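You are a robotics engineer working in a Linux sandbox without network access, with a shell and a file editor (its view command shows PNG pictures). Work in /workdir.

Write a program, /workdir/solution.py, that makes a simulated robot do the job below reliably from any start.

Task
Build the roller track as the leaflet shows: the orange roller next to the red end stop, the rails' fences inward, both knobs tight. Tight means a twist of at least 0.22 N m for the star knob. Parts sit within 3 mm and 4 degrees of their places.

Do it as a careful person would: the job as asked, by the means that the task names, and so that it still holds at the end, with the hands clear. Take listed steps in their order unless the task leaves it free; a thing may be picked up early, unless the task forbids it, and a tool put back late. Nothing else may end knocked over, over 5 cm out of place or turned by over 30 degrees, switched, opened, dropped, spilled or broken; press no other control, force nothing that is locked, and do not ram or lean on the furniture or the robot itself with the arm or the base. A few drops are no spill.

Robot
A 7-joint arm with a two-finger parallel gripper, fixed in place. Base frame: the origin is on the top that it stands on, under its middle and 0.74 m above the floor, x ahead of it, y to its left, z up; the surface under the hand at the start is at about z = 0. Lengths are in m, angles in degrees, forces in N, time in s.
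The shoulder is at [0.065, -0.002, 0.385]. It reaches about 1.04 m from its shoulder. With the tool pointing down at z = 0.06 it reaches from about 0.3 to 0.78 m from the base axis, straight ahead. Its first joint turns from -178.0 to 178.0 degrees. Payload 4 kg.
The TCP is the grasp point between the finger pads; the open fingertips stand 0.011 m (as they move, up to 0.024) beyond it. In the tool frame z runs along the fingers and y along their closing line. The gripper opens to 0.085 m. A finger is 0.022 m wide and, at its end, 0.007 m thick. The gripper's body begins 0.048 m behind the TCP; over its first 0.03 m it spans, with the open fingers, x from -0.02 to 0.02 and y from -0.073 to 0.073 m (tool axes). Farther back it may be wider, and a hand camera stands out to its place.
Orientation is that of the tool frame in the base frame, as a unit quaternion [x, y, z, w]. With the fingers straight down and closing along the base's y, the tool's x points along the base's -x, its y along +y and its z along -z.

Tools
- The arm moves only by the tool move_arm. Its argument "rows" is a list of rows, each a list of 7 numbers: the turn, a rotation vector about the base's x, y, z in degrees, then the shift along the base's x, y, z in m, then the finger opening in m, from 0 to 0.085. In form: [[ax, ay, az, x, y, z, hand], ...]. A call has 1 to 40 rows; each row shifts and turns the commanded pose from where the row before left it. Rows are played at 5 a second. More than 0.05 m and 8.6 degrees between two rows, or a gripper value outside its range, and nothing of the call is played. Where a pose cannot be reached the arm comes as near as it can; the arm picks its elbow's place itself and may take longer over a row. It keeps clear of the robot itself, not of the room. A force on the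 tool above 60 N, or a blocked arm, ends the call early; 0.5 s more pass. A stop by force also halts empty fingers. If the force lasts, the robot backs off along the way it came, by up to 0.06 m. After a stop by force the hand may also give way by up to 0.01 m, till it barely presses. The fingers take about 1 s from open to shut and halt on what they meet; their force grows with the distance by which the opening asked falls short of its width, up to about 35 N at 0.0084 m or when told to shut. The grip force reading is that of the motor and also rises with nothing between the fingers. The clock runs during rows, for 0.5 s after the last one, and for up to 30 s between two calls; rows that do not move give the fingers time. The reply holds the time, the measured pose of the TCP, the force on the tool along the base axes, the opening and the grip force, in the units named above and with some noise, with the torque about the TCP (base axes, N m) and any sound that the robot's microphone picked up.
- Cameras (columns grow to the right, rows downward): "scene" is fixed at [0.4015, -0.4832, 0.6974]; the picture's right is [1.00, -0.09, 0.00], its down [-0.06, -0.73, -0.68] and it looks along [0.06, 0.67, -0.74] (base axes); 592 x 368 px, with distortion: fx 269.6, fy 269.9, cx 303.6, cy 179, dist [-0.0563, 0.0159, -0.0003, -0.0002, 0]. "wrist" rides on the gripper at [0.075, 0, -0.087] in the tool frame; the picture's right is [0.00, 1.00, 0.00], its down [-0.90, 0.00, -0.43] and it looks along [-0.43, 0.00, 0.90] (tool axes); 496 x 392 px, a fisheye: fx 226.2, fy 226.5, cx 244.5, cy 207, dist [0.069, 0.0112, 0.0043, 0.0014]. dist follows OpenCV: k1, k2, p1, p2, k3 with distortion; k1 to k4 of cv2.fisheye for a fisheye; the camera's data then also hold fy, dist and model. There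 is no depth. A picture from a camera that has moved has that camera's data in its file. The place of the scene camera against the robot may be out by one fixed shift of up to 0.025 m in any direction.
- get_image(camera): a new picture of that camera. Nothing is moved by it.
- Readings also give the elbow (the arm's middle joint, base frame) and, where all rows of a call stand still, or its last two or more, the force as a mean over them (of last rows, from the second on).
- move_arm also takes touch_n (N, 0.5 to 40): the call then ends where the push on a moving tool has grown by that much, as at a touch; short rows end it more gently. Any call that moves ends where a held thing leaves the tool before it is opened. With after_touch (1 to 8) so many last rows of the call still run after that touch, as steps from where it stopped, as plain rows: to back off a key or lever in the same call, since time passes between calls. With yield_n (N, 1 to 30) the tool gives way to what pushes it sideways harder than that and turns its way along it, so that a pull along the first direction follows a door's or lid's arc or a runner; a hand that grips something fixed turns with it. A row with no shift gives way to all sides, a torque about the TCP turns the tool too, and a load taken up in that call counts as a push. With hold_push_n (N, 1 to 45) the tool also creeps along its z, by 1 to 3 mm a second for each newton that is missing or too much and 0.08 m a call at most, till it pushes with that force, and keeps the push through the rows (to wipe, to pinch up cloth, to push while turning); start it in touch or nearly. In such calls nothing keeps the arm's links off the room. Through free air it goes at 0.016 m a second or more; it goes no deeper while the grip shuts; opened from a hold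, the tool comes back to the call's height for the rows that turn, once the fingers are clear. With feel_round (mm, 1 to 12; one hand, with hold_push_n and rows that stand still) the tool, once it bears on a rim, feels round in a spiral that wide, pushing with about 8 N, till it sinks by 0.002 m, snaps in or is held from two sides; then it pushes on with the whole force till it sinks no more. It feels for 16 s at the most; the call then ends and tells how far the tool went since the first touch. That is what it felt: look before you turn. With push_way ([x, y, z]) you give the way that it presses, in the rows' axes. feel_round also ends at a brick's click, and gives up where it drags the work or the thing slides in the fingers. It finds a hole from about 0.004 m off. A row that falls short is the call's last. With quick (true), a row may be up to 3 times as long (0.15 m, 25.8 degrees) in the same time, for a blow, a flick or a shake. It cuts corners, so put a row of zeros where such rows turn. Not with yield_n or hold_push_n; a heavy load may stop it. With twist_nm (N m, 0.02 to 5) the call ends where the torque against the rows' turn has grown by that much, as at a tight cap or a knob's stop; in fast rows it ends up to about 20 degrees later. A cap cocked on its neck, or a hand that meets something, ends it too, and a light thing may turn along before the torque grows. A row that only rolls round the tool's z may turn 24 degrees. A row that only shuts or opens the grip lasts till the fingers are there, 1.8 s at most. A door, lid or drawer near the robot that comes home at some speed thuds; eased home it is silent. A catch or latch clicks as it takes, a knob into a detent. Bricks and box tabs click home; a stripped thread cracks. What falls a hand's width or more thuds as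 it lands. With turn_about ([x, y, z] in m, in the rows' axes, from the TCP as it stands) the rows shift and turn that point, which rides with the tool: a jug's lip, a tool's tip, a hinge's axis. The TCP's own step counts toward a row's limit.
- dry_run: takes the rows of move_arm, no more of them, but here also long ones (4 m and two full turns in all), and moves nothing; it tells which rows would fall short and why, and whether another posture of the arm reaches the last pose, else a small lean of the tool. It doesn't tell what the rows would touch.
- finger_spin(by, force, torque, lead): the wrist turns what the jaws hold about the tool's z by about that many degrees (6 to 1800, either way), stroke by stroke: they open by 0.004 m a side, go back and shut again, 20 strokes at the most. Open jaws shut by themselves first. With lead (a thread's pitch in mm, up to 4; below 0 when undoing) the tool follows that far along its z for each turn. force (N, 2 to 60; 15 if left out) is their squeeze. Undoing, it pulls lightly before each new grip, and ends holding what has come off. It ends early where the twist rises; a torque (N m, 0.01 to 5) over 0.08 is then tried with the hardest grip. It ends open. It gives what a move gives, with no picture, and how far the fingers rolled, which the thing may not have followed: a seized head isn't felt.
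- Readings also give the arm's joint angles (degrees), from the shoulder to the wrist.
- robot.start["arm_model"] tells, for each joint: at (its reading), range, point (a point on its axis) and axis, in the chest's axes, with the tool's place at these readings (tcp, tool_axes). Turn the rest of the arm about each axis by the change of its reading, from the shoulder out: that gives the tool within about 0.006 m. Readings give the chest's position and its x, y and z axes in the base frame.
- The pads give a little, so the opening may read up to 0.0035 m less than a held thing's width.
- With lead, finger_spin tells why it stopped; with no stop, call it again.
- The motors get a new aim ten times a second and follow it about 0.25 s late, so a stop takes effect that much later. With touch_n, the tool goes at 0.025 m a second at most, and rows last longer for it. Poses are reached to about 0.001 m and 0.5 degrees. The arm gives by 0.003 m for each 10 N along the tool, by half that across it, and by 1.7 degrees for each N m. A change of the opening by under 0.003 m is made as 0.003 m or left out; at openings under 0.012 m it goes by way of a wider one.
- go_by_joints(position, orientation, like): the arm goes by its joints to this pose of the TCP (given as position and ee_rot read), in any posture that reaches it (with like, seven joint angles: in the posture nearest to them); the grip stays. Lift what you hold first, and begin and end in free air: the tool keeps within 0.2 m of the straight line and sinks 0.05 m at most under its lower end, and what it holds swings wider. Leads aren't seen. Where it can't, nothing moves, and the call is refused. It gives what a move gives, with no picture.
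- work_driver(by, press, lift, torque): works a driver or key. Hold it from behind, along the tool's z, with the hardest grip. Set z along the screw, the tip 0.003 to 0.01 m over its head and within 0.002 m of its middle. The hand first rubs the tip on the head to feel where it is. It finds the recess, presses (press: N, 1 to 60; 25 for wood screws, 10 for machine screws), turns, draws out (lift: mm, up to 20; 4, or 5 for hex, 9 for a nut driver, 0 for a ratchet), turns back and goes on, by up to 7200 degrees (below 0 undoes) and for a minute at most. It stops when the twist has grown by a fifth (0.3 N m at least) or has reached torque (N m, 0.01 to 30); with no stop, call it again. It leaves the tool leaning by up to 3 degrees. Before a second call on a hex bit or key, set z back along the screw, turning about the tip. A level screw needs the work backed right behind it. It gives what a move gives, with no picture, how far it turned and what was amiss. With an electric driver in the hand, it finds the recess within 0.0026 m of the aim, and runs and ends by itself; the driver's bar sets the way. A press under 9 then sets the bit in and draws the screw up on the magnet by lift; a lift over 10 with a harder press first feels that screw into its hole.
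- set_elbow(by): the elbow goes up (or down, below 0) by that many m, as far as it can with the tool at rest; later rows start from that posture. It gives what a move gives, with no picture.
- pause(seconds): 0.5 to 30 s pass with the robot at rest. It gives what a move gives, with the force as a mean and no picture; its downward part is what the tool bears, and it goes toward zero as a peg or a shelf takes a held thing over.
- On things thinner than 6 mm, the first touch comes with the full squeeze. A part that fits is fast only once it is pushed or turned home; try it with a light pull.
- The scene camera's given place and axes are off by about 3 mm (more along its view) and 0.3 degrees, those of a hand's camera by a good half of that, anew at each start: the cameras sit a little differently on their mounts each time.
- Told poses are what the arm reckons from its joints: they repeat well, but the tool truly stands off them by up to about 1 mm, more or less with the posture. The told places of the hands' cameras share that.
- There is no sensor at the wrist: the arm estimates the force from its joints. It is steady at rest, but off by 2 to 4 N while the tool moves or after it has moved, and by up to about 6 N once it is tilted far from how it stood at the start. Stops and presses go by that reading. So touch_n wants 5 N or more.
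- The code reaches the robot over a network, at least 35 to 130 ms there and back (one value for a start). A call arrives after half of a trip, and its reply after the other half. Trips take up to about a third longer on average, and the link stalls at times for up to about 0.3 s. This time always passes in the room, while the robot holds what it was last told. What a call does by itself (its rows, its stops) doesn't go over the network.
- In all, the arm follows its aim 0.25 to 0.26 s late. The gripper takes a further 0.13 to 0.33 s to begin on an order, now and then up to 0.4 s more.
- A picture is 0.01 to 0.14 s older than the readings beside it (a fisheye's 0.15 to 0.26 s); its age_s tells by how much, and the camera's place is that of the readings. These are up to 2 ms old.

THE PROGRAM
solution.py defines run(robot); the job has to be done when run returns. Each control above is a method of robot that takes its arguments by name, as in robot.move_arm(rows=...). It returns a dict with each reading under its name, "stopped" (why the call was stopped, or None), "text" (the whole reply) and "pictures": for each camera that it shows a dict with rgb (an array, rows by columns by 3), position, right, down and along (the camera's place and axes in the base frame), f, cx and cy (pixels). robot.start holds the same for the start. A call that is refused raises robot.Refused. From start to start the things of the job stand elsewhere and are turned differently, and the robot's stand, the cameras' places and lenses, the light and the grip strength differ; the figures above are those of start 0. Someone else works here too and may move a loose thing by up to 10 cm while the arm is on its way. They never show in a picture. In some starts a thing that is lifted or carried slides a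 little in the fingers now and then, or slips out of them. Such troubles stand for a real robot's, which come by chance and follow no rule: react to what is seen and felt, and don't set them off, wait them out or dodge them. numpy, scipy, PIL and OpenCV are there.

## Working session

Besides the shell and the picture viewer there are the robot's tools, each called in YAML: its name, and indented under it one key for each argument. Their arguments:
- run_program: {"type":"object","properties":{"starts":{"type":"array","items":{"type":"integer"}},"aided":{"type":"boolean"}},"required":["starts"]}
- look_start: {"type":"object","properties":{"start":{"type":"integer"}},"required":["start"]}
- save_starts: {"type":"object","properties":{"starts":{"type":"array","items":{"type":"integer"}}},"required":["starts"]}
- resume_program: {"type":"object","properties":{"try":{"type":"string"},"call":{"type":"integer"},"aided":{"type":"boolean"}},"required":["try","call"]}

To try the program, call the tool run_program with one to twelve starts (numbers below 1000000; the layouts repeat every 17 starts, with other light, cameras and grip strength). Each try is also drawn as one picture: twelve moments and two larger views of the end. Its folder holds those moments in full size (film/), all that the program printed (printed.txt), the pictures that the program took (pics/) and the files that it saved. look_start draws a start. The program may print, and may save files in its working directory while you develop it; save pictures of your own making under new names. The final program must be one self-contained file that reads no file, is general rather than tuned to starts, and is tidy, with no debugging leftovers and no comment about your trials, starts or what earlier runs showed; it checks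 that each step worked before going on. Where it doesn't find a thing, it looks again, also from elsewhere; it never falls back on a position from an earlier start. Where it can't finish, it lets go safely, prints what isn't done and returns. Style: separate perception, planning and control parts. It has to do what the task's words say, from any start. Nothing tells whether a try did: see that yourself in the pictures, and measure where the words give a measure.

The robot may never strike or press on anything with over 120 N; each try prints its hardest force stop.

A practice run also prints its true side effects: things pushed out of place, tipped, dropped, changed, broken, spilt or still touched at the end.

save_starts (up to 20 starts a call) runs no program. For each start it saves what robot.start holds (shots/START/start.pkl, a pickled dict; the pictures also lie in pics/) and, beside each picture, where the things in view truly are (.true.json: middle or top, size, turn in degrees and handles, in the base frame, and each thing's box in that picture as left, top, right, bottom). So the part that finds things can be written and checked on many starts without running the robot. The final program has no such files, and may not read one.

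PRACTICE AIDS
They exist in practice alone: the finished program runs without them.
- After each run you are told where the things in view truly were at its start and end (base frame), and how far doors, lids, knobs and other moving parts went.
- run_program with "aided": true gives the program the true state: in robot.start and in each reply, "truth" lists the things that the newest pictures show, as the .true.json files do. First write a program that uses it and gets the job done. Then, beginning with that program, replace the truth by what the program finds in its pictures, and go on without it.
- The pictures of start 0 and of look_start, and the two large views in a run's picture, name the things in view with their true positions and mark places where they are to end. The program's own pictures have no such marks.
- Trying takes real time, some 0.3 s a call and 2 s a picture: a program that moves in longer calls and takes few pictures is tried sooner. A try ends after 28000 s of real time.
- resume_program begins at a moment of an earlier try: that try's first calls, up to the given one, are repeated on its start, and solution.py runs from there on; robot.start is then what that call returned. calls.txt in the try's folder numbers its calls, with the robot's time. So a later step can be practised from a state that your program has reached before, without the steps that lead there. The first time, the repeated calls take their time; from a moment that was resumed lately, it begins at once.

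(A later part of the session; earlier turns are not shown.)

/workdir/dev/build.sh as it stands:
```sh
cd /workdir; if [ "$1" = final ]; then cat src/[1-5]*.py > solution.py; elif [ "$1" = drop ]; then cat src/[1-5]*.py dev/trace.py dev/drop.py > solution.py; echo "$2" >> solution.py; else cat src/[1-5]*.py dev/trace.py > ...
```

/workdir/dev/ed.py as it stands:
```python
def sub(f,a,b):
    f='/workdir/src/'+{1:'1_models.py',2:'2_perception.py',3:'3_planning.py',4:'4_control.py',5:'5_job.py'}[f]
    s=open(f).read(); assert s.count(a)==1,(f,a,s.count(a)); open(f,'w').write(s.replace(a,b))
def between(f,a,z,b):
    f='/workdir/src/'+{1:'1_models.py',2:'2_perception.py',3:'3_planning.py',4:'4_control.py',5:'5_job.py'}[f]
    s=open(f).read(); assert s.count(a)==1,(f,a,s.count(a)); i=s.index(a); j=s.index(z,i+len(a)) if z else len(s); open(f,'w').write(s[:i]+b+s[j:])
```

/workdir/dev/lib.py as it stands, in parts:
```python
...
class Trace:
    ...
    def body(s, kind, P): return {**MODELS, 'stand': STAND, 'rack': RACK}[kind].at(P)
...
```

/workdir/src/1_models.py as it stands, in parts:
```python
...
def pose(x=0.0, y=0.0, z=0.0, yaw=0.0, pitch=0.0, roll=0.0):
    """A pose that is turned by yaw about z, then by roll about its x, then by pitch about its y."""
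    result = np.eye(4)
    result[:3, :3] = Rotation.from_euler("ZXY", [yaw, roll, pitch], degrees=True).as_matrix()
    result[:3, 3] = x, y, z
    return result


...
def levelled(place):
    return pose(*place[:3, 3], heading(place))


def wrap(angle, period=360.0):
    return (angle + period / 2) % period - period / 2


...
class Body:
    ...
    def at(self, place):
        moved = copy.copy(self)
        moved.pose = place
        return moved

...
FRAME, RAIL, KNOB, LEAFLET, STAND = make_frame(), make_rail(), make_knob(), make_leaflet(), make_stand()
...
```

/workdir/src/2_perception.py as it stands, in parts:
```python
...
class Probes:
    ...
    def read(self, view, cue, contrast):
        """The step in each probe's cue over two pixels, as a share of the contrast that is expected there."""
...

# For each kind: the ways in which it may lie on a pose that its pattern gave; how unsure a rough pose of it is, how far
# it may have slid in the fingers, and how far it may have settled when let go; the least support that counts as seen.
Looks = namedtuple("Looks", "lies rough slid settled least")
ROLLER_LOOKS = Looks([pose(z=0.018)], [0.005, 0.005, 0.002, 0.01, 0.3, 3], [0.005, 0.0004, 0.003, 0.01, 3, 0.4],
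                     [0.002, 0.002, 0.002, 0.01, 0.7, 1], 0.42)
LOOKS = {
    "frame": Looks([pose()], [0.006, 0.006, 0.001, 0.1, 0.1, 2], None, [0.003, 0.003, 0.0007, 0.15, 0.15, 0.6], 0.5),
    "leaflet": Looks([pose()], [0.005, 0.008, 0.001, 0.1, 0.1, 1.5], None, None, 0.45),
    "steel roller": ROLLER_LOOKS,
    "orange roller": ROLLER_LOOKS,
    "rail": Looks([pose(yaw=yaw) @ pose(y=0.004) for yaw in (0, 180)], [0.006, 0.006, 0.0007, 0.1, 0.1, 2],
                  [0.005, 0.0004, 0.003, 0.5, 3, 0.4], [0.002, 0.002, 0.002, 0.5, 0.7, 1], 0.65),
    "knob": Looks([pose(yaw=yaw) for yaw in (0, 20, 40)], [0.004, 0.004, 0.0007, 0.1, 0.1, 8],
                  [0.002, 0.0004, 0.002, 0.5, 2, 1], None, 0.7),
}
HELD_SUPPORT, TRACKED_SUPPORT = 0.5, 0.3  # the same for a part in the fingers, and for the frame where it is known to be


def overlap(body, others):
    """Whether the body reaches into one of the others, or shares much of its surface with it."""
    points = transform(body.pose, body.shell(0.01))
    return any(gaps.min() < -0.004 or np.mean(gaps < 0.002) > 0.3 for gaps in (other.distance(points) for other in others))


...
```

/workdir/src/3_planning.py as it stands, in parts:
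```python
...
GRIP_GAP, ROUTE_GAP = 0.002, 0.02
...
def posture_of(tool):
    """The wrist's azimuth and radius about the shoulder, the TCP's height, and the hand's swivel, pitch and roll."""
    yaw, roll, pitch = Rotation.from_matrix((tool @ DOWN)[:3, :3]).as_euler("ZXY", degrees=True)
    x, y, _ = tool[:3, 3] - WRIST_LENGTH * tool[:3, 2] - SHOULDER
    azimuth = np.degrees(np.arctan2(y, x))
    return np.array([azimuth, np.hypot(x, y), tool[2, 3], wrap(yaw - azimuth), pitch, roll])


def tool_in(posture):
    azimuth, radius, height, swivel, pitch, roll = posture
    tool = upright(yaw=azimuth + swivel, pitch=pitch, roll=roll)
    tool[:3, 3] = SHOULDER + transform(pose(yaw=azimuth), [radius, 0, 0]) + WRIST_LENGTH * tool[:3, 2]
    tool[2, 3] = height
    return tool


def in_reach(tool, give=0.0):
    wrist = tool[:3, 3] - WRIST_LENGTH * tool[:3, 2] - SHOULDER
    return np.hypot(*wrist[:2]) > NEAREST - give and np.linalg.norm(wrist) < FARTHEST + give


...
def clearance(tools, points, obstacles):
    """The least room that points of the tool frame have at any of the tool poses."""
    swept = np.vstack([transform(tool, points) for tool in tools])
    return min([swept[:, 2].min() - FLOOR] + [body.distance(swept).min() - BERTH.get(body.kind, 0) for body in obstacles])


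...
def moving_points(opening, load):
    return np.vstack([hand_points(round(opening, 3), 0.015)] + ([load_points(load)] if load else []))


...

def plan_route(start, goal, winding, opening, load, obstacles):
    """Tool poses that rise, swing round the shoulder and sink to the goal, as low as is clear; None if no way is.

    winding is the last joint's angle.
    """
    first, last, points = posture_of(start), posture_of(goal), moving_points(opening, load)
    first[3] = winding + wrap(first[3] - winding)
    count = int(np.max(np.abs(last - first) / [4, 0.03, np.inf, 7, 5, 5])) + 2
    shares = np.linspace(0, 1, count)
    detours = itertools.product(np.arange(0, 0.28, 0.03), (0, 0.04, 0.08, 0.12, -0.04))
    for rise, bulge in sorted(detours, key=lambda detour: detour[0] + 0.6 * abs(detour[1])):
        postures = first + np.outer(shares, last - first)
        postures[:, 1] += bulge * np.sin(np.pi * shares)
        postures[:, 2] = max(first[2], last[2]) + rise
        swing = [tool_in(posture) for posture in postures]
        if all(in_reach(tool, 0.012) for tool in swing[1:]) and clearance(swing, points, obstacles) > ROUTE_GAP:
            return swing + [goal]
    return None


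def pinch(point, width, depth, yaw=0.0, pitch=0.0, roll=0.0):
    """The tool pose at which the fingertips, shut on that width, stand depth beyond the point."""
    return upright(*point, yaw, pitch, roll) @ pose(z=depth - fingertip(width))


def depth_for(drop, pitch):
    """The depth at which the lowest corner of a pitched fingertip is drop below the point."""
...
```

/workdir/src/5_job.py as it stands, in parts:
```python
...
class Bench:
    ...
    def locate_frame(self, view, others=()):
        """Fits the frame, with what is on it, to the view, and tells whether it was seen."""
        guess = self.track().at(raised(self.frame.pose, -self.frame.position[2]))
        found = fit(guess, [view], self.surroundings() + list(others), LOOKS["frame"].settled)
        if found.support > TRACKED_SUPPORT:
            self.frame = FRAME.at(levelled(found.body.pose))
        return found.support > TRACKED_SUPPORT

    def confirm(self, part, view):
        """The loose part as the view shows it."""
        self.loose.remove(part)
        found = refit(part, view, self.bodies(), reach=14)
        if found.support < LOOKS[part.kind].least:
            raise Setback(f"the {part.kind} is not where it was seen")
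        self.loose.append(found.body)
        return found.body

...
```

```bash
cd /workdir && cat > /tmp/e1.py <<'EOF'
exec(open('/workdir/dev/ed.py').read())
between(2,'# For each kind: the ways in which it may lie','def overlap','''# For each kind: the ways in which it may lie on a pose that its pattern gave; how unsure a rough pose of it is, how far
# it may have slid in the fingers, and how far it may have settled when let go; the least support that counts as seen
# in a search, and where the thing is known to be.
Looks = namedtuple("Looks", "lies rough slid settled least least_known")
ROLLER_LOOKS = Looks([pose(z=0.018)], [0.005, 0.005, 0.002, 0.01, 0.3, 3], [0.005, 0.0004, 0.003, 0.01, 3, 0.4],
                     [0.002, 0.002, 0.002, 0.01, 0.7, 1], 0.42, 0.42)
LOOKS = {
    "frame": Looks([pose()], [0.006, 0.006, 0.001, 0.1, 0.1, 2], None, [0.003, 0.003, 0.0007, 0.15, 0.15, 0.6], 0.5, 0.3),
    "leaflet": Looks([pose()], [0.005, 0.008, 0.001, 0.1, 0.1, 1.5], None, None, 0.45, None),
    "steel roller": ROLLER_LOOKS,
    "orange roller": ROLLER_LOOKS,
    "rail": Looks([pose(yaw=yaw) @ pose(y=0.004) for yaw in (0, 180)], [0.006, 0.006, 0.0007, 0.1, 0.1, 2],
                  [0.005, 0.0004, 0.003, 0.5, 3, 0.4], [0.002, 0.002, 0.002, 0.5, 0.7, 1], 0.65, 0.65),
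    "knob": Looks([pose(yaw=yaw) for yaw in (0, 20, 40)], [0.004, 0.004, 0.0007, 0.1, 0.1, 8],
                  [0.002, 0.0004, 0.002, 0.5, 2, 1], None, 0.7, 0.5),
}
HELD_SUPPORT = 0.5  # the same for a part in the fingers


''')
sub(5,'''        if found.support > TRACKED_SUPPORT:
            self.frame = FRAME.at(levelled(found.body.pose))
        return found.support > TRACKED_SUPPORT
''','''        seen = found.support > LOOKS["frame"].least_known
        if seen:
            self.frame = FRAME.at(levelled(found.body.pose))
        return seen
''')
sub(5,'found.support < LOOKS[part.kind].least:','found.support < LOOKS[part.kind].least_known:')
between(3,'def plan_route(','def pinch(','''def plan_route(start, goal, winding, opening, load, obstacles):
    """Tool poses that rise, swing round the shoulder and sink to the goal, as low as is well clear; None if no way is free.

    winding is the last joint's angle.
    """
    first, last, points = posture_of(start), posture_of(goal), moving_points(opening, load)
    first[3] = winding + wrap(first[3] - winding)
    count = int(np.max(np.abs(last - first) / [4, 0.03, np.inf, 7, 5, 5])) + 2
    shares = np.linspace(0, 1, count)
    detours = itertools.product(np.arange(0, 0.28, 0.03), (0, 0.04, 0.08, 0.12, -0.04))
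    best, most_room = None, GRIP_GAP
    for rise, bulge in sorted(detours, key=lambda detour: detour[0] + 0.6 * abs(detour[1])):
        postures = first + np.outer(shares, last - first)
        postures[:, 1] += bulge * np.sin(np.pi * shares)
        postures[:, 2] = max(first[2], last[2]) + rise
        swing = [tool_in(posture) for posture in postures]
        if all(in_reach(tool, 0.012) for tool in swing[1:]):
            room = clearance(swing, points, obstacles)
            if room > ROUTE_GAP:
                return swing + [goal]
            if room > most_room + 0.002:
                best, most_room = swing + [goal], room
    return best


''')
EOF
python3 /tmp/e1.py && grep -n TRACKED src/*.py; python3 dev/x2.py 10 rail; python3 dev/x2.py 10 knob
```

```text
018_start0 10 [([360.0, -5.0, 18.0], 0.22), ([170.0, -15.0, 13.0], 0.1), ([545.0, 35.0, 13.0], 0.05)]
   160 hyps 6.1s 11.5s
    #2 v0.82 s0.64 n1226 [284. -14.  12.] tilt 1 z-axis [0.   0.03 1.  ] x [ 1.   -0.05 -0.  ]
    #4 v0.81 s0.53 n875 [394.   6.  34.] tilt 98 z-axis [-0.33  0.93 -0.14] x [-0.94 -0.32  0.09]
    #0 v0.83 s0.51 n1073 [391.   8.   6.] tilt 169 z-axis [-0.05 -0.17 -0.98] x [ 0.94  0.32 -0.1 ]
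018_start5 10 [([265.0, -250.0, 18.0], 0.12), ([450.0, -225.0, 13.0], 0.05), ([75.0, -260.0, 13.0], 0.01)]
   160 hyps 3.1s 7.7s
    #1 v0.82 s0.95 n920 [ 304. -245.   15.] tilt 90 z-axis [ 0.18 -0.98 -0.01] x [0.98 0.18 0.  ]
    #0 v0.82 s0.94 n920 [ 304. -245.   15.] tilt 90 z-axis [ 0.18 -0.98 -0.01] x [0.98 0.18 0.  ]
    #10 v0.72 s0.75 n908 [ 291. -247.   14.] tilt 90 z-axis [ 0.18 -0.98 -0.  ] x [ 0.98  0.18 -0.  ]
018_start6 10 [([360.0, -310.0, 18.0], 0.24), ([170.0, -330.0, 13.0], 0.07), ([545.0, -305.0, 13.0], 0.04)]
   160 hyps 3.2s 11.2s
    #2 v0.89 s0.53 n1335 [ 359. -317.   11.] tilt 19 z-axis [-0.04  0.32  0.95] x [ 0.99  0.13 -0.  ]
    #5 v0.88 s0.53 n1069 [ 325. -309.   14.] tilt 114 z-axis [ 0.15 -0.9  -0.42] x [0.99 0.15 0.02]
    #9 v0.87 s0.50 n1327 [ 325. -312.   -3.] tilt 173 z-axis [ 0.05 -0.11 -0.99] x [0.99 0.15 0.03]
018_start8 5 [([360.0, 115.0, 18.0], 0.12), ([170.0, 105.0, 13.0], 0.03), ([545.0, 120.0, 13.0], 0.02)]
   160 hyps 6.1s 17.5s
    #4 v0.73 s0.88 n782 [347. 107.  20.] tilt 91 z-axis [ 0.07 -1.   -0.03] x [ 1.    0.07 -0.  ]
    #3 v0.74 s0.87 n786 [347. 107.  20.] tilt 91 z-axis [ 0.07 -1.   -0.02] x [ 1.    0.07 -0.  ]
    #0 v0.77 s0.87 n786 [347. 107.  19.] tilt 91 z-axis [ 0.07 -1.   -0.02] x [ 1.    0.07 -0.  ]
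018_start9 10 [([285.0, 85.0, 68.0], 0.17), ([315.0, 270.0, 53.0], 0.03), ([275.0, -105.0, 78.0], 0.01)]
   160 hyps 3.3s 20.7s
    #9 v0.70 s0.57 n896 [290. 119.  54.] tilt 172 z-axis [-0.1  -0.09 -0.99] x [ 0.17  0.98 -0.11]
    #13 v0.69 s0.52 n884 [286.  89.  79.] tilt 6 z-axis [0.08 0.09 0.99] x [ 0.17  0.98 -0.1 ]
    #5 v0.72 s0.51 n508 [294. 119.  67.] tilt 67 z-axis [-0.9   0.2   0.38] x [ 0.16  0.98 -0.13]
018_start15 10 [([240.0, -200.0, 68.0], 0.18), ([50.0, -230.0, 83.0], 0.04), ([425.0, -185.0, 63.0], 0.03)]
   160 hyps 2.9s 13.9s
    #1 v0.81 s0.90 n724 [ 227. -205.   83.] tilt 9 z-axis [0.1  0.13 0.99] x [ 0.96  0.24 -0.13]
    #5 v0.80 s0.73 n766 [ 226. -208.   62.] tilt 170 z-axis [-0.11 -0.12 -0.99] x [ 0.96  0.24 -0.14]
    #3 v0.80 s0.73 n767 [ 226. -208.   62.] tilt 170 z-axis [-0.11 -0.12 -0.99] x [ 0.96  0.24 -0.14]
018_start1 5 [([495.0, -50.0, 13.0], 0.84), ([335.0, 15.0, 68.0], 0.6), ([470.0, 790.0, 53.0], 0.57)]
   49 hyps 0.9s 5.7s
    #0 v0.70 s0.90 n325 [497. -51.  14.] tilt 80 z-axis [-0.99  0.01  0.17] x [ 0.14 -0.49  0.86]
    #2 v0.65 s0.89 n327 [497. -51.  14.] tilt 80 z-axis [-0.99  0.01  0.17] x [0.15 0.52 0.84]
    #5 v0.63 s0.89 n329 [497. -51.  14.] tilt 80 z-axis [-0.99  0.01  0.17] x [ 0.15 -0.48  0.87]
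018_start2 10 [([460.0, -35.0, 13.0], 0.89), ([-130.0, 255.0, 83.0], 0.63), ([-155.0, 205.0, 23.0], 0.62)]
   56 hyps 1.8s 3.8s
    #2 v0.67 s0.92 n379 [458. -30.  15.] tilt 92 z-axis [ 0.44 -0.9  -0.04] x [0.9  0.44 0.01]
    #3 v0.67 s0.91 n382 [458. -30.  15.] tilt 92 z-axis [ 0.44 -0.9  -0.04] x [-0.44 -0.17 -0.88]
    #6 v0.65 s0.91 n382 [458. -30.  15.] tilt 92 z-axis [ 0.44 -0.9  -0.04] x [-0.9  -0.44 -0.03]
018_start3 10 [([350.0, 20.0, 8.0], 0.8), ([270.0, 125.0, 28.0], 0.65), ([260.0, 300.0, 8.0], 0.59)]
   71 hyps 1.4s 9.6s
    #15 v0.49 s0.63 n246 [348.  22.  17.] tilt 153 z-axis [-0.45 -0.06 -0.89] x [-0.82  0.41  0.39]
    #11 v0.50 s0.54 n250 [349.  16.  17.] tilt 139 z-axis [-0.56  0.34 -0.76] x [-0.7   0.31  0.65]
    #13 v0.50 s0.54 n240 [350.  16.  16.] tilt 137 z-axis [-0.57  0.36 -0.74] x [-0.05 -0.91 -0.4 ]
018_start7 5 [([300.0, 25.0, 38.0], 0.62), ([390.0, 25.0, 33.0], 0.6), ([370.0, -30.0, 18.0], 0.6)]
   93 hyps 1.5s 13.2s
    #13 v0.57 s0.36 n112 [291.  26.  31.] tilt 114 z-axis [-0.91 -0.06 -0.41] x [-0.07  1.    0.02]
    #7 v0.58 s0.34 n71 [297.  28.  23.] tilt 175 z-axis [-0.07 -0.05 -1.  ] x [-0.8  -0.59  0.09]
    #4 v0.59 s0.31 n100 [290.  26.  33.] tilt 129 z-axis [-0.73 -0.25 -0.63] x [ 0.62 -0.61 -0.49]
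014_start5 10 [([170.0, 105.0, 88.0], 0.68), ([0.0, 790.0, 33.0], 0.66), ([-65.0, 790.0, 33.0], 0.63)]
   89 hyps 2.6s 11.2s
    #8 v0.61 s0.56 n160 [174. 104.  76.] tilt 6 z-axis [-0.11 -0.03  0.99] x [-0.99  0.11 -0.1 ]
    #1 v0.62 s0.50 n155 [178. 109.  84.] tilt 148 z-axis [-0.46 -0.25 -0.85] x [ 0.2  -0.96  0.17]
    #0 v0.62 s0.46 n161 [178. 110.  85.] tilt 148 z-axis [-0.44 -0.29 -0.85] x [ 0.63  0.57 -0.52]
015_start111 5 [([225.0, 150.0, 83.0], 0.83), ([260.0, 85.0, 18.0], 0.6), ([480.0, 785.0, 58.0], 0.54)]
   68 hyps 1.5s 8.0s
    #8 v0.53 s0.55 n197 [226. 153.  80.] tilt 166 z-axis [-0.06  0.23 -0.97] x [ 0.9  -0.4  -0.15]
    #11 v0.52 s0.54 n200 [227. 155.  80.] tilt 167 z-axis [-0.18  0.1  -0.98] x [ 0.21 -0.97 -0.14]
    #15 v0.52 s0.51 n201 [223. 152.  78.] tilt 160 z-axis [ 0.12  0.32 -0.94] x [0.76 0.58 0.29]
```

View /workdir/m1.png

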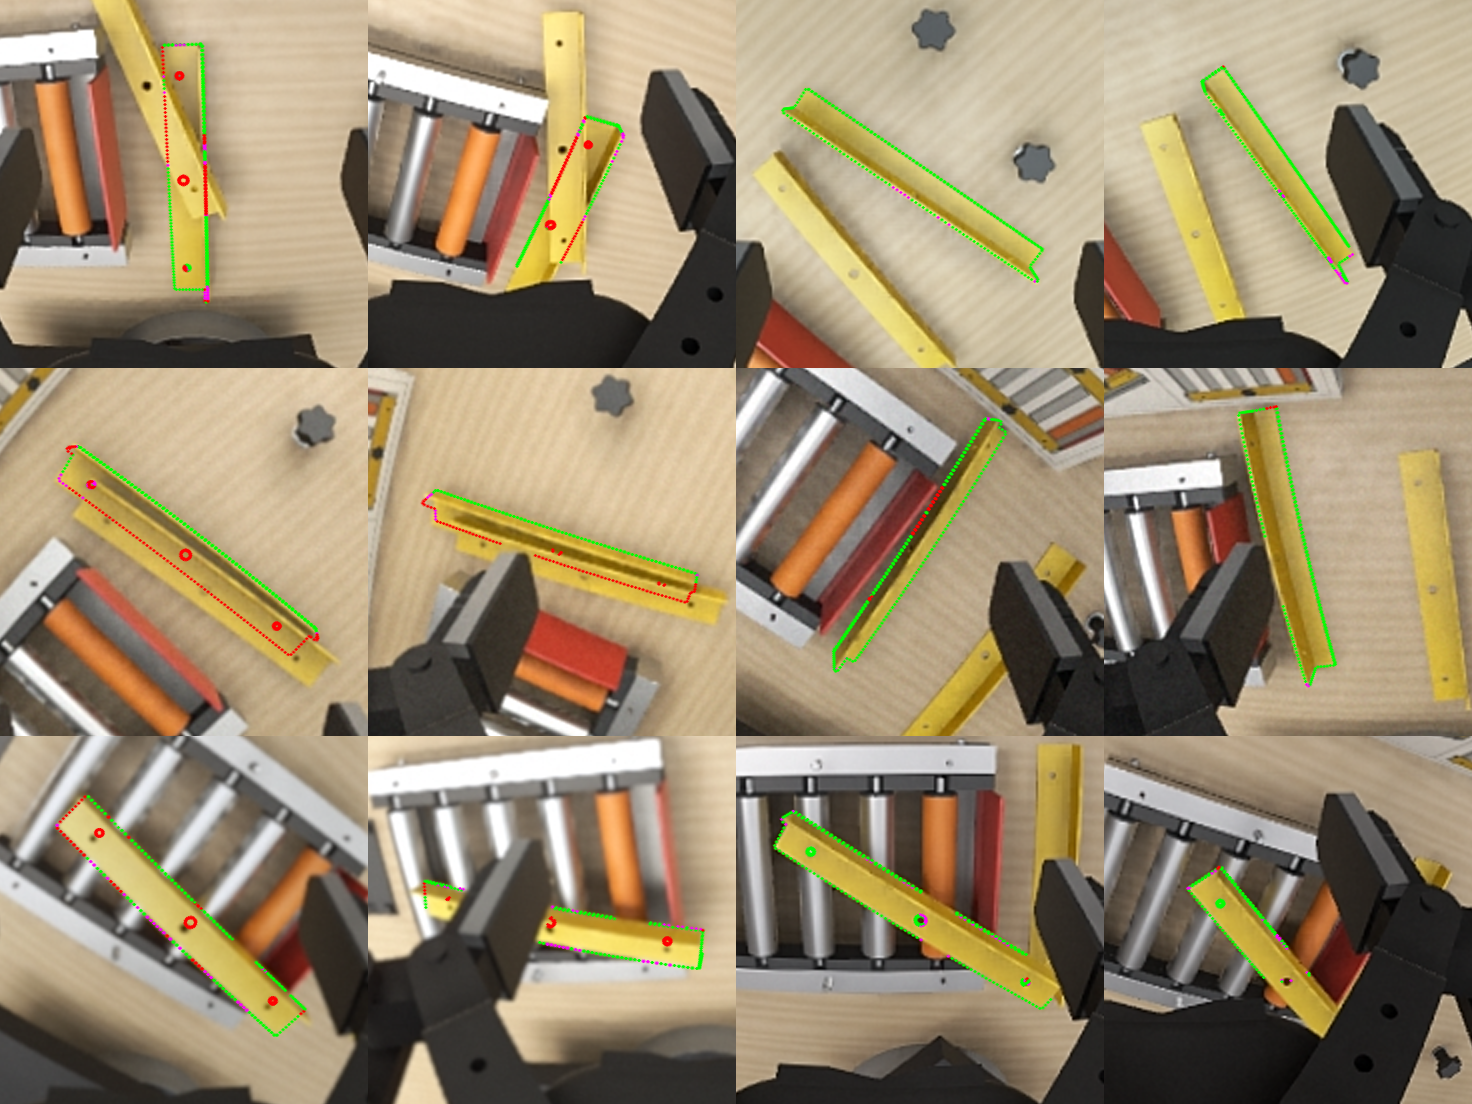

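View /workdir/m2.png

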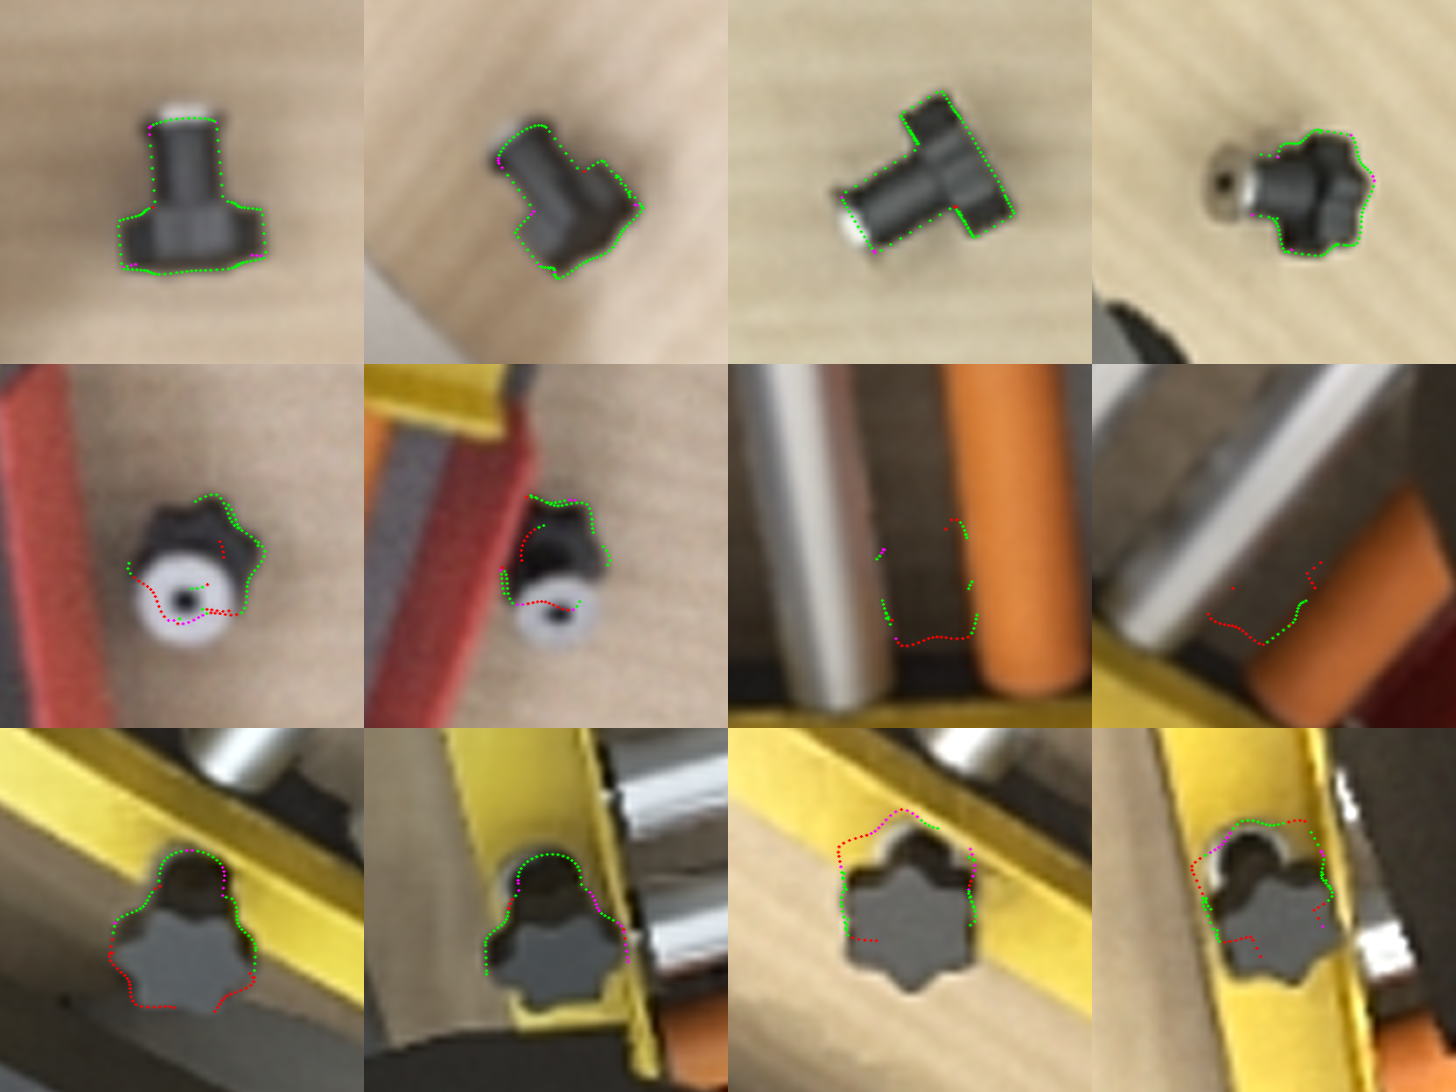

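```bash
cd /workdir && for r in runs/0{09,10,11,12,13,14,15,16,17}_*; do if grep -qi "slip\|Setback" $r/printed.txt 2>/dev/null; then echo "== $r"; head -8 $r/printed.txt | cut -c1-160; fi; done; ls runs/017_start204; cat dev/tq.sh dev/tt.sh
```

```text
== runs/012_start0
Setback: the fingers did not shut on the knob
Setback: the fingers did not shut on the knob
Setback: the fingers did not shut on the knob
Setback: the fingers did not shut on the knob
Setback: the fingers did not shut on the knob
Stopped: the fingers did not shut on the knob
Not done: right knob not tight, left knob not fitted
== runs/014_start15
Setback: the rail is not where it was seen
Setback: the right rail lies off its seat
Setback: the right rail lies off its seat
Setback: the right rail lies off its seat
Setback: the right rail lies off its seat
Stopped: the right rail lies off its seat
Not done: right rail not fitted, left rail not fitted, right knob not fitted, left knob not fitted
== runs/014_start4
Setback: the rail is not where it was seen
Setback: the right rail lies off its seat
The roller track is built.
== runs/014_start5
Setback: the right knob is not to be seen in its seat
Setback: the arm was held up on its way
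Setback: the arm was held up on its way
Setback: the knob does not sit in the fingers as it should
Setback: the knob slipped out of the fingers
Stopped: the knob slipped out of the fingers
Not done: right knob not fitted, left knob not fitted
== runs/015_start103
Setback: the knob does not get tight
The roller track is built.
== runs/015_start104
Setback: the knob does not get tight
The roller track is built.
== runs/015_start105
Setback: the knob does not get tight
Setback: the knob does not get tight
Setback: the knob does not get tight
Setback: the right knob is not to be seen in its seat
Traceback (most recent call last):
== runs/015_start108
Setback: the knob does not get tight
The roller track is built.
== runs/015_start109
Setback: the knob slipped out of the fingers
The roller track is built.
== runs/015_start110
Setback: the knob does not get tight
Setback: the knob does not get tight
The roller track is built.
== runs/015_start111
Setback: the knob does not get tight
Setback: the frame is not where it was seen
Setback: the frame is not where it was seen
Setback: the knob does not sit in the fingers as it should
Setback: the knob does not get tight
Setback: the knob does not get tight
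Setback: the left knob is not to be seen in its seat
Traceback (most recent call last):
== runs/015_start112
Setback: the knob does not get tight
The roller track is built.
== runs/015_start113
Setback: the knob does not sit in the fingers as it should
Setback: the knob does not get tight
The roller track is built.
== runs/015_start114
Setback: the rail does not sit in the fingers as it should
Setback: the rail is not where it was seen
Setback: no rail was found
Setback: the rail is not where it was seen
Setback: the rail is not where it was seen
Setback: the rail is not where it was seen
Setback: no rail was found
Stopped: no rail was found
== runs/015_start115
Setback: the knob does not get tight
The roller track is built.
== runs/016_start208
Setback: no knob was found
Setback: no knob was found
Setback: no knob was found
Setback: no knob was found
Setback: no knob was found
Setback: no knob was found
Not done: left knob not fitted
== runs/016_start216
Setback: the rail slipped out of the fingers
The roller track is built.
== runs/017_start204
Setback: the rail is not where it was seen
The roller track is built.
== runs/017_start209
Setback: the right knob does not go into its seat
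Setback: the right knob does not go into its seat
Setback: the right knob does not go into its seat
Setback: the knob does not get tight
Setback: the fingers did not shut on the knob
Setback: the fingers did not shut on the knob
Not done: right knob not tight, left knob not fitted
== runs/017_start212
Setback: the hand can't get at the steel roller
Setback: the hand can't get at the steel roller
Setback: the hand can't get at the steel roller
Setback: the hand can't get at the steel roller
Setback: the hand can't get at the steel roller
Setback: the hand can't get at the rail
The roller track is built.
== runs/017_start225
Setback: the hand can't get at the steel roller
Setback: the rail slipped out of the fingers
Setback: the left rail does not go into its seat
The roller track is built.
calls.txt
film
film.png
pics
printed.txt
solution.py
trace.pkl
trace.txt
# tightening lines where the fingers are prised or near: tq.sh run
grep "stroke\.\(turn\|resists\)\|resists\.\|PRINT\|stroke.set_opening" /workdir/runs/$1/trace.txt | sed 's/ J \[[^]]*\]//; s/stops so far: [0-9]*, the hardest at [0-9]* N//; s/stopped in row/stop/; s/the torque grew by the amount asked/TW/; s/miss.*//; s/tighten\.//g; s/\[0\.[0-9]*, -\?0\.[0-9]*, /[/' 
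# compact trace: tt.sh run from to
sed -n "$2,$3p" /workdir/runs/$1/trace.txt | sed 's/ J \[[^]]*\]//; s/stops so far: [0-9]*, the hardest at [0-9]* N//; s/stopped in row/stop/; s/the torque against the turn grew by as much as was asked/TW/' | grep -v "survey\|shoot.rest" | cut -c1-${4:-190}
```

```bash
cd /workdir && sh dev/build.sh && free -m
```

```text
1635 solution.py
               total        used        free      shared  buff/cache   available
Mem:            3984         316        3558          13         335        3668
Swap:              0           0           0
```

run_program:
  starts: [217,218,219,220,221,222,223,224,226,227,242,229]

```text
start 217: the program ran to its end; ended at 580 s after 339 calls; force stops 0; side effects: none; picture: runs/019_start217/film.png
truly, at the start (base frame, m): steel roller middle [0.33, 0.637, 0.019], turned -90.0 degrees; steel roller middle [0.33, 0.413, 0.019], turned -90.0 degrees; steel roller middle [0.33, 0.525, 0.019], turned -90.0 degrees; steel roller middle [0.33, 0.469, 0.019], turned -90.0 degrees; brake roller middle [0.33, 0.581, 0.019], turned -90.0 degrees; guide rail middle [0.293, 0.003, 0.013], turned -3.0 degrees; guide rail middle [0.26, -0.117, 0.013], turned -13.0 degrees; star knob middle [0.249, -0.235, 0.02], turned 174.0 degrees; star knob middle [0.312, -0.22, 0.02], turned 110.0 degrees; leaflet middle [0.581, 0.273, 0.133], turned -95.0 degrees; track frame middle [0.33, 0.2, 0.039], turned -90.0 degrees
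truly, at the end (base frame, m): steel roller middle [0.33, 0.207, 0.038], turned -90.0 degrees; steel roller middle [0.331, 0.319, 0.038], turned -90.0 degrees; steel roller middle [0.329, 0.153, 0.038], turned -90.0 degrees; steel roller middle [0.33, 0.265, 0.038], turned -90.0 degrees; brake roller middle [0.33, 0.097, 0.038], turned -90.0 degrees; guide rail middle [0.429, 0.2, 0.059], turned -90.0 degrees; guide rail middle [0.231, 0.201, 0.059], turned 90.0 degrees; star knob middle [0.433, 0.2, 0.068], turned -162.0 degrees; star knob middle [0.227, 0.2, 0.068], turned -141.0 degrees; leaflet middle [0.581, 0.273, 0.133], turned -95.0 degrees; track frame middle [0.33, 0.2, 0.039], turned -90.0 degrees
The roller track is built.

start 218: the program ran to its end; ended at 554 s after 321 calls; force stops 0; side effects: none; picture: runs/019_start218/film.png
truly, at the start (base frame, m): steel roller middle [0.33, 0.737, 0.019], turned -90.0 degrees; steel roller middle [0.33, 0.513, 0.019], turned -90.0 degrees; steel roller middle [0.33, 0.625, 0.019], turned -90.0 degrees; steel roller middle [0.33, 0.569, 0.019], turned -90.0 degrees; brake roller middle [0.33, 0.681, 0.019], turned -90.0 degrees; guide rail middle [0.29, 0.108, 0.013], turned 2.0 degrees; guide rail middle [0.424, -0.028, 0.013], turned -27.0 degrees; star knob middle [0.288, -0.17, 0.02], turned -59.0 degrees; star knob middle [0.423, -0.155, 0.02], turned -138.0 degrees; track frame middle [0.33, 0.3, 0.039], turned -90.0 degrees; leaflet middle [0.635, 0.377, 0.133], turned -85.0 degrees
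truly, at the end (base frame, m): steel roller middle [0.33, 0.308, 0.038], turned -90.0 degrees; steel roller middle [0.33, 0.419, 0.038], turned -90.0 degrees; steel roller middle [0.33, 0.251, 0.038], turned -90.0 degrees; steel roller middle [0.329, 0.364, 0.038], turned -90.0 degrees; brake roller middle [0.33, 0.196, 0.038], turned -90.0 degrees; guide rail middle [0.429, 0.3, 0.059], turned -90.0 degrees; guide rail middle [0.231, 0.3, 0.059], turned 90.0 degrees; star knob middle [0.227, 0.3, 0.068], turned 58.0 degrees; star knob middle [0.433, 0.3, 0.068], turned -83.0 degrees; track frame middle [0.33, 0.3, 0.039], turned -90.0 degrees; leaflet middle [0.635, 0.377, 0.133], turned -85.0 degrees
The roller track is built.

start 219: the program ran to its end; ended at 574 s after 358 calls; force stops 0; side effects: none; picture: runs/019_start219/film.png
truly, at the start (base frame, m): steel roller middle [0.613, 0.146, 0.019], turned -135.0 degrees; steel roller middle [0.455, -0.012, 0.019], turned -135.0 degrees; steel roller middle [0.534, 0.067, 0.019], turned -135.0 degrees; steel roller middle [0.494, 0.028, 0.019], turned -135.0 degrees; brake roller middle [0.573, 0.107, 0.019], turned -135.0 degrees; guide rail middle [0.13, -0.305, 0.013], turned -43.0 degrees; guide rail middle [0.031, -0.32, 0.013], turned -55.0 degrees; star knob middle [-0.104, -0.353, 0.02], turned 168.0 degrees; star knob middle [0.095, -0.617, 0.02], turned -117.0 degrees; leaflet middle [0.453, -0.462, 0.133], turned -134.0 degrees; track frame middle [0.304, -0.163, 0.039], turned -135.0 degrees
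truly, at the end (base frame, m): steel roller middle [0.31, -0.158, 0.038], turned -135.0 degrees; steel roller middle [0.389, -0.078, 0.038], turned -135.0 degrees; steel roller middle [0.271, -0.196, 0.038], turned -135.0 degrees; steel roller middle [0.35, -0.118, 0.038], turned -135.0 degrees; brake roller middle [0.231, -0.236, 0.038], turned -135.0 degrees; guide rail middle [0.374, -0.233, 0.059], turned -135.0 degrees; guide rail middle [0.235, -0.092, 0.059], turned 45.0 degrees; star knob middle [0.231, -0.09, 0.068], turned -101.0 degrees; star knob middle [0.377, -0.235, 0.068], turned -107.0 degrees; track frame middle [0.304, -0.162, 0.039], turned -135.0 degrees; leaflet middle [0.453, -0.462, 0.133], turned -134.0 degrees
The roller track is built.

start 220: the program ran to its end; ended at 797 s after 277 calls; force stops 0; side effects: none; picture: runs/019_start220/film.png
truly, at the start (base frame, m): steel roller middle [0.33, 0.587, 0.019], turned -90.0 degrees; steel roller middle [0.33, 0.363, 0.019], turned -90.0 degrees; steel roller middle [0.33, 0.475, 0.019], turned -90.0 degrees; steel roller middle [0.33, 0.419, 0.019], turned -90.0 degrees; brake roller middle [0.33, 0.531, 0.019], turned -90.0 degrees; guide rail middle [0.275, -0.077, 0.013], turned -175.0 degrees; guide rail middle [0.32, -0.148, 0.013], turned -3.0 degrees; star knob middle [0.231, -0.304, 0.02], turned 112.0 degrees; star knob middle [0.436, -0.244, 0.02], turned 29.0 degrees; track frame middle [0.33, 0.15, 0.039], turned -90.0 degrees
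truly, at the end (base frame, m): steel roller middle [0.33, 0.587, 0.019], turned -90.0 degrees; steel roller middle [0.33, 0.363, 0.019], turned -90.0 degrees; steel roller middle [0.33, 0.475, 0.019], turned -90.0 degrees; steel roller middle [0.33, 0.419, 0.019], turned -90.0 degrees; brake roller middle [0.33, 0.531, 0.019], turned -90.0 degrees; guide rail middle [0.275, -0.077, 0.013], turned -175.0 degrees; guide rail middle [0.32, -0.148, 0.013], turned -3.0 degrees; star knob middle [0.231, -0.304, 0.02], turned 112.0 degrees; star knob middle [0.436, -0.244, 0.02], turned 29.0 degrees
Setback: the frame was not found
Setback: the frame was not found
Setback: the frame was not found
Setback: the frame was not found
Setback: the frame was not found
Setback: the frame was not found
Not done: steel roller 1 not fitted, steel roller 2 not fitted, steel roller 3 not fitted, steel roller 4 not fitted, orange roller not fitted, right rail not fitted, left rail not fitted, right knob not fitted, left knob not fitted

start 221: the program ran to its end; ended at 552 s after 321 calls; force stops 0; side effects: none; picture: runs/019_start221/film.png
truly, at the start (base frame, m): steel roller middle [0.33, 0.637, 0.019], turned -90.0 degrees; steel roller middle [0.33, 0.413, 0.019], turned -90.0 degrees; steel roller middle [0.33, 0.525, 0.019], turned -90.0 degrees; steel roller middle [0.33, 0.469, 0.019], turned -90.0 degrees; brake roller middle [0.33, 0.581, 0.019], turned -90.0 degrees; guide rail middle [0.282, -0.014, 0.013], turned -3.0 degrees; guide rail middle [0.39, -0.123, 0.013], turned 0.0 degrees; star knob middle [0.414, -0.284, 0.02], turned 42.0 degrees; star knob middle [0.331, -0.224, 0.02], turned -117.0 degrees; track frame middle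 [0.33, 0.2, 0.039], turned -90.0 degrees; leaflet middle [0.636, 0.245, 0.133], turned -86.0 degrees
truly, at the end (base frame, m): steel roller middle [0.331, 0.207, 0.038], turned -90.0 degrees; steel roller middle [0.33, 0.319, 0.038], turned -90.0 degrees; steel roller middle [0.329, 0.153, 0.038], turned -90.0 degrees; steel roller middle [0.33, 0.263, 0.038], turned -90.0 degrees; brake roller middle [0.331, 0.096, 0.038], turned -90.0 degrees; guide rail middle [0.429, 0.2, 0.059], turned -90.0 degrees; guide rail middle [0.231, 0.201, 0.059], turned 90.0 degrees; star knob middle [0.227, 0.2, 0.068], turned 108.0 degrees; star knob middle [0.433, 0.2, 0.068], turned -33.0 degrees; track frame middle [0.33, 0.2, 0.039], turned -90.0 degrees; leaflet middle [0.636, 0.245, 0.133], turned -86.0 degrees
The roller track is built.

start 222: the program ran to its end; ended at 619 s after 374 calls; force stops 0; side effects: none; picture: runs/019_start222/film.png
truly, at the start (base frame, m): steel roller middle [0.28, 0.587, 0.019], turned -90.0 degrees; steel roller middle [0.28, 0.363, 0.019], turned -90.0 degrees; steel roller middle [0.28, 0.475, 0.019], turned -90.0 degrees; steel roller middle [0.28, 0.419, 0.019], turned -90.0 degrees; brake roller middle [0.28, 0.531, 0.019], turned -90.0 degrees; guide rail middle [0.298, -0.07, 0.013], turned 2.0 degrees; guide rail middle [0.3, -0.156, 0.013], turned -1.0 degrees; star knob middle [0.26, -0.322, 0.02], turned 6.0 degrees; star knob middle [0.531, -0.177, 0.02], turned 26.0 degrees
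truly, at the end (base frame, m): steel roller middle [0.28, 0.157, 0.038], turned -90.0 degrees; steel roller middle [0.28, 0.27, 0.038], turned -90.0 degrees; steel roller middle [0.28, 0.102, 0.038], turned -90.0 degrees; steel roller middle [0.28, 0.213, 0.038], turned -90.0 degrees; brake roller middle [0.279, 0.046, 0.038], turned -90.0 degrees; guide rail middle [0.379, 0.15, 0.059], turned -90.0 degrees; guide rail middle [0.181, 0.15, 0.059], turned 90.0 degrees; star knob middle [0.383, 0.15, 0.068], turned 70.0 degrees; star knob middle [0.177, 0.15, 0.068], turned 97.0 degrees; leaflet middle [0.528, 0.236, 0.133], turned -88.0 degrees; track frame middle [0.28, 0.15, 0.039], turned -90.0 degrees
The roller track is built.

start 223: the program ran to its end; ended at 526 s after 323 calls; force stops 0; side effects: none; picture: runs/019_start223/film.png
truly, at the start (base frame, m): steel roller middle [0.28, 0.687, 0.019], turned -90.0 degrees; steel roller middle [0.28, 0.463, 0.019], turned -90.0 degrees; steel roller middle [0.28, 0.575, 0.019], turned -90.0 degrees; steel roller middle [0.28, 0.519, 0.019], turned -90.0 degrees; brake roller middle [0.28, 0.631, 0.019], turned -90.0 degrees; guide rail middle [0.372, 0.046, 0.013], turned -3.0 degrees; guide rail middle [0.298, -0.024, 0.013], turned 1.0 degrees; star knob middle [0.274, -0.17, 0.02], turned -96.0 degrees; star knob middle [0.468, -0.126, 0.02], turned -19.0 degrees; leaflet middle [0.582, 0.389, 0.133], turned -80.0 degrees; track frame middle [0.28, 0.25, 0.039], turned -90.0 degrees
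truly, at the end (base frame, m): steel roller middle [0.28, 0.202, 0.038], turned -90.0 degrees; steel roller middle [0.28, 0.369, 0.038], turned -90.0 degrees; steel roller middle [0.28, 0.257, 0.038], turned -90.0 degrees; steel roller middle [0.28, 0.313, 0.038], turned -90.0 degrees; brake roller middle [0.28, 0.146, 0.038], turned -90.0 degrees; guide rail middle [0.181, 0.251, 0.059], turned 90.0 degrees; guide rail middle [0.379, 0.251, 0.059], turned -90.0 degrees; star knob middle [0.177, 0.25, 0.068], turned -6.0 degrees; star knob middle [0.383, 0.25, 0.068], turned 27.0 degrees; track frame middle [0.28, 0.25, 0.039], turned -90.0 degrees; leaflet middle [0.582, 0.389, 0.133], turned -80.0 degrees
The roller track is built.

start 224: the program ran to its end; ended at 968 s after 453 calls; force stops 0; side effects: none; picture: runs/019_start224/film.png
truly, at the start (base frame, m): steel roller middle [0.33, 0.637, 0.019], turned -90.0 degrees; steel roller middle [0.33, 0.413, 0.019], turned -90.0 degrees; steel roller middle [0.33, 0.525, 0.019], turned -90.0 degrees; steel roller middle [0.33, 0.469, 0.019], turned -90.0 degrees; brake roller middle [0.33, 0.581, 0.019], turned -90.0 degrees; guide rail middle [0.374, 0.005, 0.013], turned 3.0 degrees; guide rail middle [0.281, -0.093, 0.013], turned -8.0 degrees; star knob middle [0.145, -0.219, 0.02], turned -29.0 degrees; star knob middle [0.328, -0.179, 0.02], turned -169.0 degrees; leaflet middle [0.623, 0.285, 0.133], turned -87.0 degrees; track frame middle [0.33, 0.2, 0.039], turned -90.0 degrees
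truly, at the end (base frame, m): steel roller middle [0.331, 0.152, 0.038], turned -90.0 degrees; steel roller middle [0.33, 0.32, 0.038], turned -90.0 degrees; steel roller middle [0.33, 0.209, 0.038], turned -90.0 degrees; steel roller middle [0.33, 0.264, 0.038], turned -90.0 degrees; brake roller middle [0.33, 0.096, 0.038], turned -90.0 degrees; guide rail middle [0.374, 0.005, 0.013], turned 3.0 degrees; guide rail middle [0.231, 0.201, 0.059], turned 90.0 degrees; star knob middle [0.145, -0.219, 0.02], turned -29.0 degrees; star knob middle [0.328, -0.179, 0.02], turned -169.0 degrees
Setback: no rail was found
Setback: no rail was found
Setback: no rail was found
Setback: no rail was found
Setback: no rail was found
Setback: no rail was found
Not done: left rail not fitted, right knob not fitted, left knob not fitted

start 226: the program ran to its end; ended at 585 s after 356 calls; force stops 0; side effects: none; picture: runs/019_start226/film.png
truly, at the start (base frame, m): steel roller middle [0.28, 0.537, 0.019], turned -90.0 degrees; steel roller middle [0.28, 0.313, 0.019], turned -90.0 degrees; steel roller middle [0.28, 0.425, 0.019], turned -90.0 degrees; steel roller middle [0.28, 0.369, 0.019], turned -90.0 degrees; brake roller middle [0.28, 0.481, 0.019], turned -90.0 degrees; guide rail middle [0.283, -0.136, 0.013], turned -7.0 degrees; guide rail middle [0.28, -0.225, 0.013], turned 4.0 degrees; star knob middle [0.248, -0.332, 0.02], turned -22.0 degrees; star knob middle [0.392, -0.349, 0.02], turned 39.0 degrees; leaflet middle [0.553, 0.183, 0.133], turned -94.0 degrees; track frame middle [0.28, 0.1, 0.039], turned -90.0 degrees
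truly, at the end (base frame, m): steel roller middle [0.28, 0.109, 0.038], turned -90.0 degrees; steel roller middle [0.281, 0.221, 0.038], turned -90.0 degrees; steel roller middle [0.28, 0.052, 0.038], turned -90.0 degrees; steel roller middle [0.28, 0.163, 0.038], turned -90.0 degrees; brake roller middle [0.28, -0.003, 0.038], turned -90.0 degrees; guide rail middle [0.379, 0.101, 0.059], turned -90.0 degrees; guide rail middle [0.181, 0.099, 0.059], turned 90.0 degrees; star knob middle [0.383, 0.1, 0.068], turned 74.0 degrees; star knob middle [0.177, 0.1, 0.068], turned 97.0 degrees; track frame middle [0.28, 0.1, 0.039], turned -90.0 degrees; leaflet middle [0.553, 0.183, 0.133], turned -94.0 degrees
The roller track is built.

start 227: the program ran to its end; ended at 609 s after 373 calls; force stops 0; side effects: none; picture: runs/019_start227/film.png
truly, at the start (base frame, m): steel roller middle [0.33, 0.337, 0.019], turned -90.0 degrees; steel roller middle [0.33, 0.113, 0.019], turned -90.0 degrees; steel roller middle [0.33, 0.225, 0.019], turned -90.0 degrees; steel roller middle [0.33, 0.169, 0.019], turned -90.0 degrees; brake roller middle [0.33, 0.281, 0.019], turned -90.0 degrees; guide rail middle [0.357, -0.313, 0.013], turned 9.0 degrees; guide rail middle [0.314, -0.392, 0.013], turned 0.0 degrees; star knob middle [0.215, -0.563, 0.02], turned -128.0 degrees; star knob middle [0.359, -0.48, 0.02], turned -173.0 degrees; leaflet middle [0.645, -0.202, 0.133], turned -86.0 degrees; track frame middle [0.33, -0.1, 0.039], turned -90.0 degrees
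truly, at the end (base frame, m): steel roller middle [0.33, -0.148, 0.038], turned -90.0 degrees; steel roller middle [0.33, 0.02, 0.038], turned -90.0 degrees; steel roller middle [0.331, -0.092, 0.038], turned -90.0 degrees; steel roller middle [0.33, -0.037, 0.038], turned -90.0 degrees; brake roller middle [0.33, -0.204, 0.038], turned -90.0 degrees; guide rail middle [0.428, -0.101, 0.059], turned -90.0 degrees; guide rail middle [0.231, -0.1, 0.059], turned 90.0 degrees; star knob middle [0.227, -0.1, 0.068], turned -98.0 degrees; star knob middle [0.433, -0.1, 0.068], turned -141.0 degrees; track frame middle [0.33, -0.1, 0.039], turned -90.0 degrees; leaflet middle [0.645, -0.202, 0.133], turned -86.0 degrees
The roller track is built.

start 242: the program ran to its end; ended at 624 s after 345 calls; force stops 0; side effects: none; picture: runs/019_start242/film.png
truly, at the start (base frame, m): steel roller middle [0.33, 0.737, 0.019], turned -90.0 degrees; steel roller middle [0.33, 0.513, 0.019], turned -90.0 degrees; steel roller middle [0.33, 0.625, 0.019], turned -90.0 degrees; steel roller middle [0.33, 0.569, 0.019], turned -90.0 degrees; brake roller middle [0.33, 0.681, 0.019], turned -90.0 degrees; guide rail middle [0.329, 0.087, 0.013], turned -8.0 degrees; guide rail middle [0.354, -0.044, 0.013], turned 15.0 degrees; star knob middle [0.151, -0.095, 0.02], turned -124.0 degrees; star knob middle [0.283, -0.14, 0.02], turned -111.0 degrees; track frame middle [0.33, 0.3, 0.039], turned -90.0 degrees; leaflet middle [0.631, 0.32, 0.133], turned -105.0 degrees
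truly, at the end (base frame, m): steel roller middle [0.33, 0.308, 0.038], turned -90.0 degrees; steel roller middle [0.33, 0.42, 0.038], turned -90.0 degrees; steel roller middle [0.33, 0.253, 0.038], turned -90.0 degrees; steel roller middle [0.33, 0.364, 0.038], turned -90.0 degrees; brake roller middle [0.331, 0.197, 0.038], turned -90.0 degrees; guide rail middle [0.429, 0.3, 0.059], turned -90.0 degrees; guide rail middle [0.232, 0.301, 0.059], turned 90.0 degrees; star knob middle [0.227, 0.3, 0.068], turned -63.0 degrees; star knob middle [0.433, 0.3, 0.068], turned -24.0 degrees; track frame middle [0.33, 0.3, 0.039], turned -90.0 degrees; leaflet middle [0.631, 0.32, 0.133], turned -105.0 degrees
Setback: the knob slipped out of the fingers
The roller track is built.

start 229: the program ran to its end; ended at 487 s after 259 calls; force stops 0; side effects: none; picture: runs/019_start229/film.png
truly, at the start (base frame, m): steel roller middle [0.33, 0.737, 0.019], turned -90.0 degrees; steel roller middle [0.33, 0.513, 0.019], turned -90.0 degrees; steel roller middle [0.33, 0.625, 0.019], turned -90.0 degrees; steel roller middle [0.33, 0.569, 0.019], turned -90.0 degrees; brake roller middle [0.33, 0.681, 0.019], turned -90.0 degrees; guide rail middle [0.333, 0.096, 0.013], turned -5.0 degrees; guide rail middle [0.294, -0.033, 0.013], turned 3.0 degrees; star knob middle [0.256, -0.191, 0.02], turned -147.0 degrees; star knob middle [0.393, -0.116, 0.02], turned 37.0 degrees; track frame middle [0.33, 0.3, 0.039], turned -90.0 degrees
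truly, at the end (base frame, m): steel roller middle [0.33, 0.309, 0.038], turned -90.0 degrees; steel roller middle [0.329, 0.419, 0.038], turned -90.0 degrees; steel roller middle [0.33, 0.251, 0.038], turned -90.0 degrees; steel roller middle [0.33, 0.363, 0.038], turned -90.0 degrees; brake roller middle [0.33, 0.196, 0.038], turned -90.0 degrees; guide rail middle [0.231, 0.301, 0.059], turned 90.0 degrees; guide rail middle [0.429, 0.301, 0.059], turned -90.0 degrees; star knob middle [0.355, 0.123, 0.02], turned -72.0 degrees; star knob middle [0.393, -0.116, 0.02], turned 37.0 degrees; track frame middle [0.33, 0.3, 0.039], turned -90.0 degrees; leaflet middle [0.595, 0.246, 0.133], turned -92.0 degrees
Setback: the knob slipped out of the fingers
Setback: the knob is not where it was seen
Setback: the knob is not where it was seen
Setback: the knob is not where it was seen
Setback: the knob is not where it was seen
Setback: the knob is not where it was seen
Not done: right knob not fitted, left knob not fitted
```

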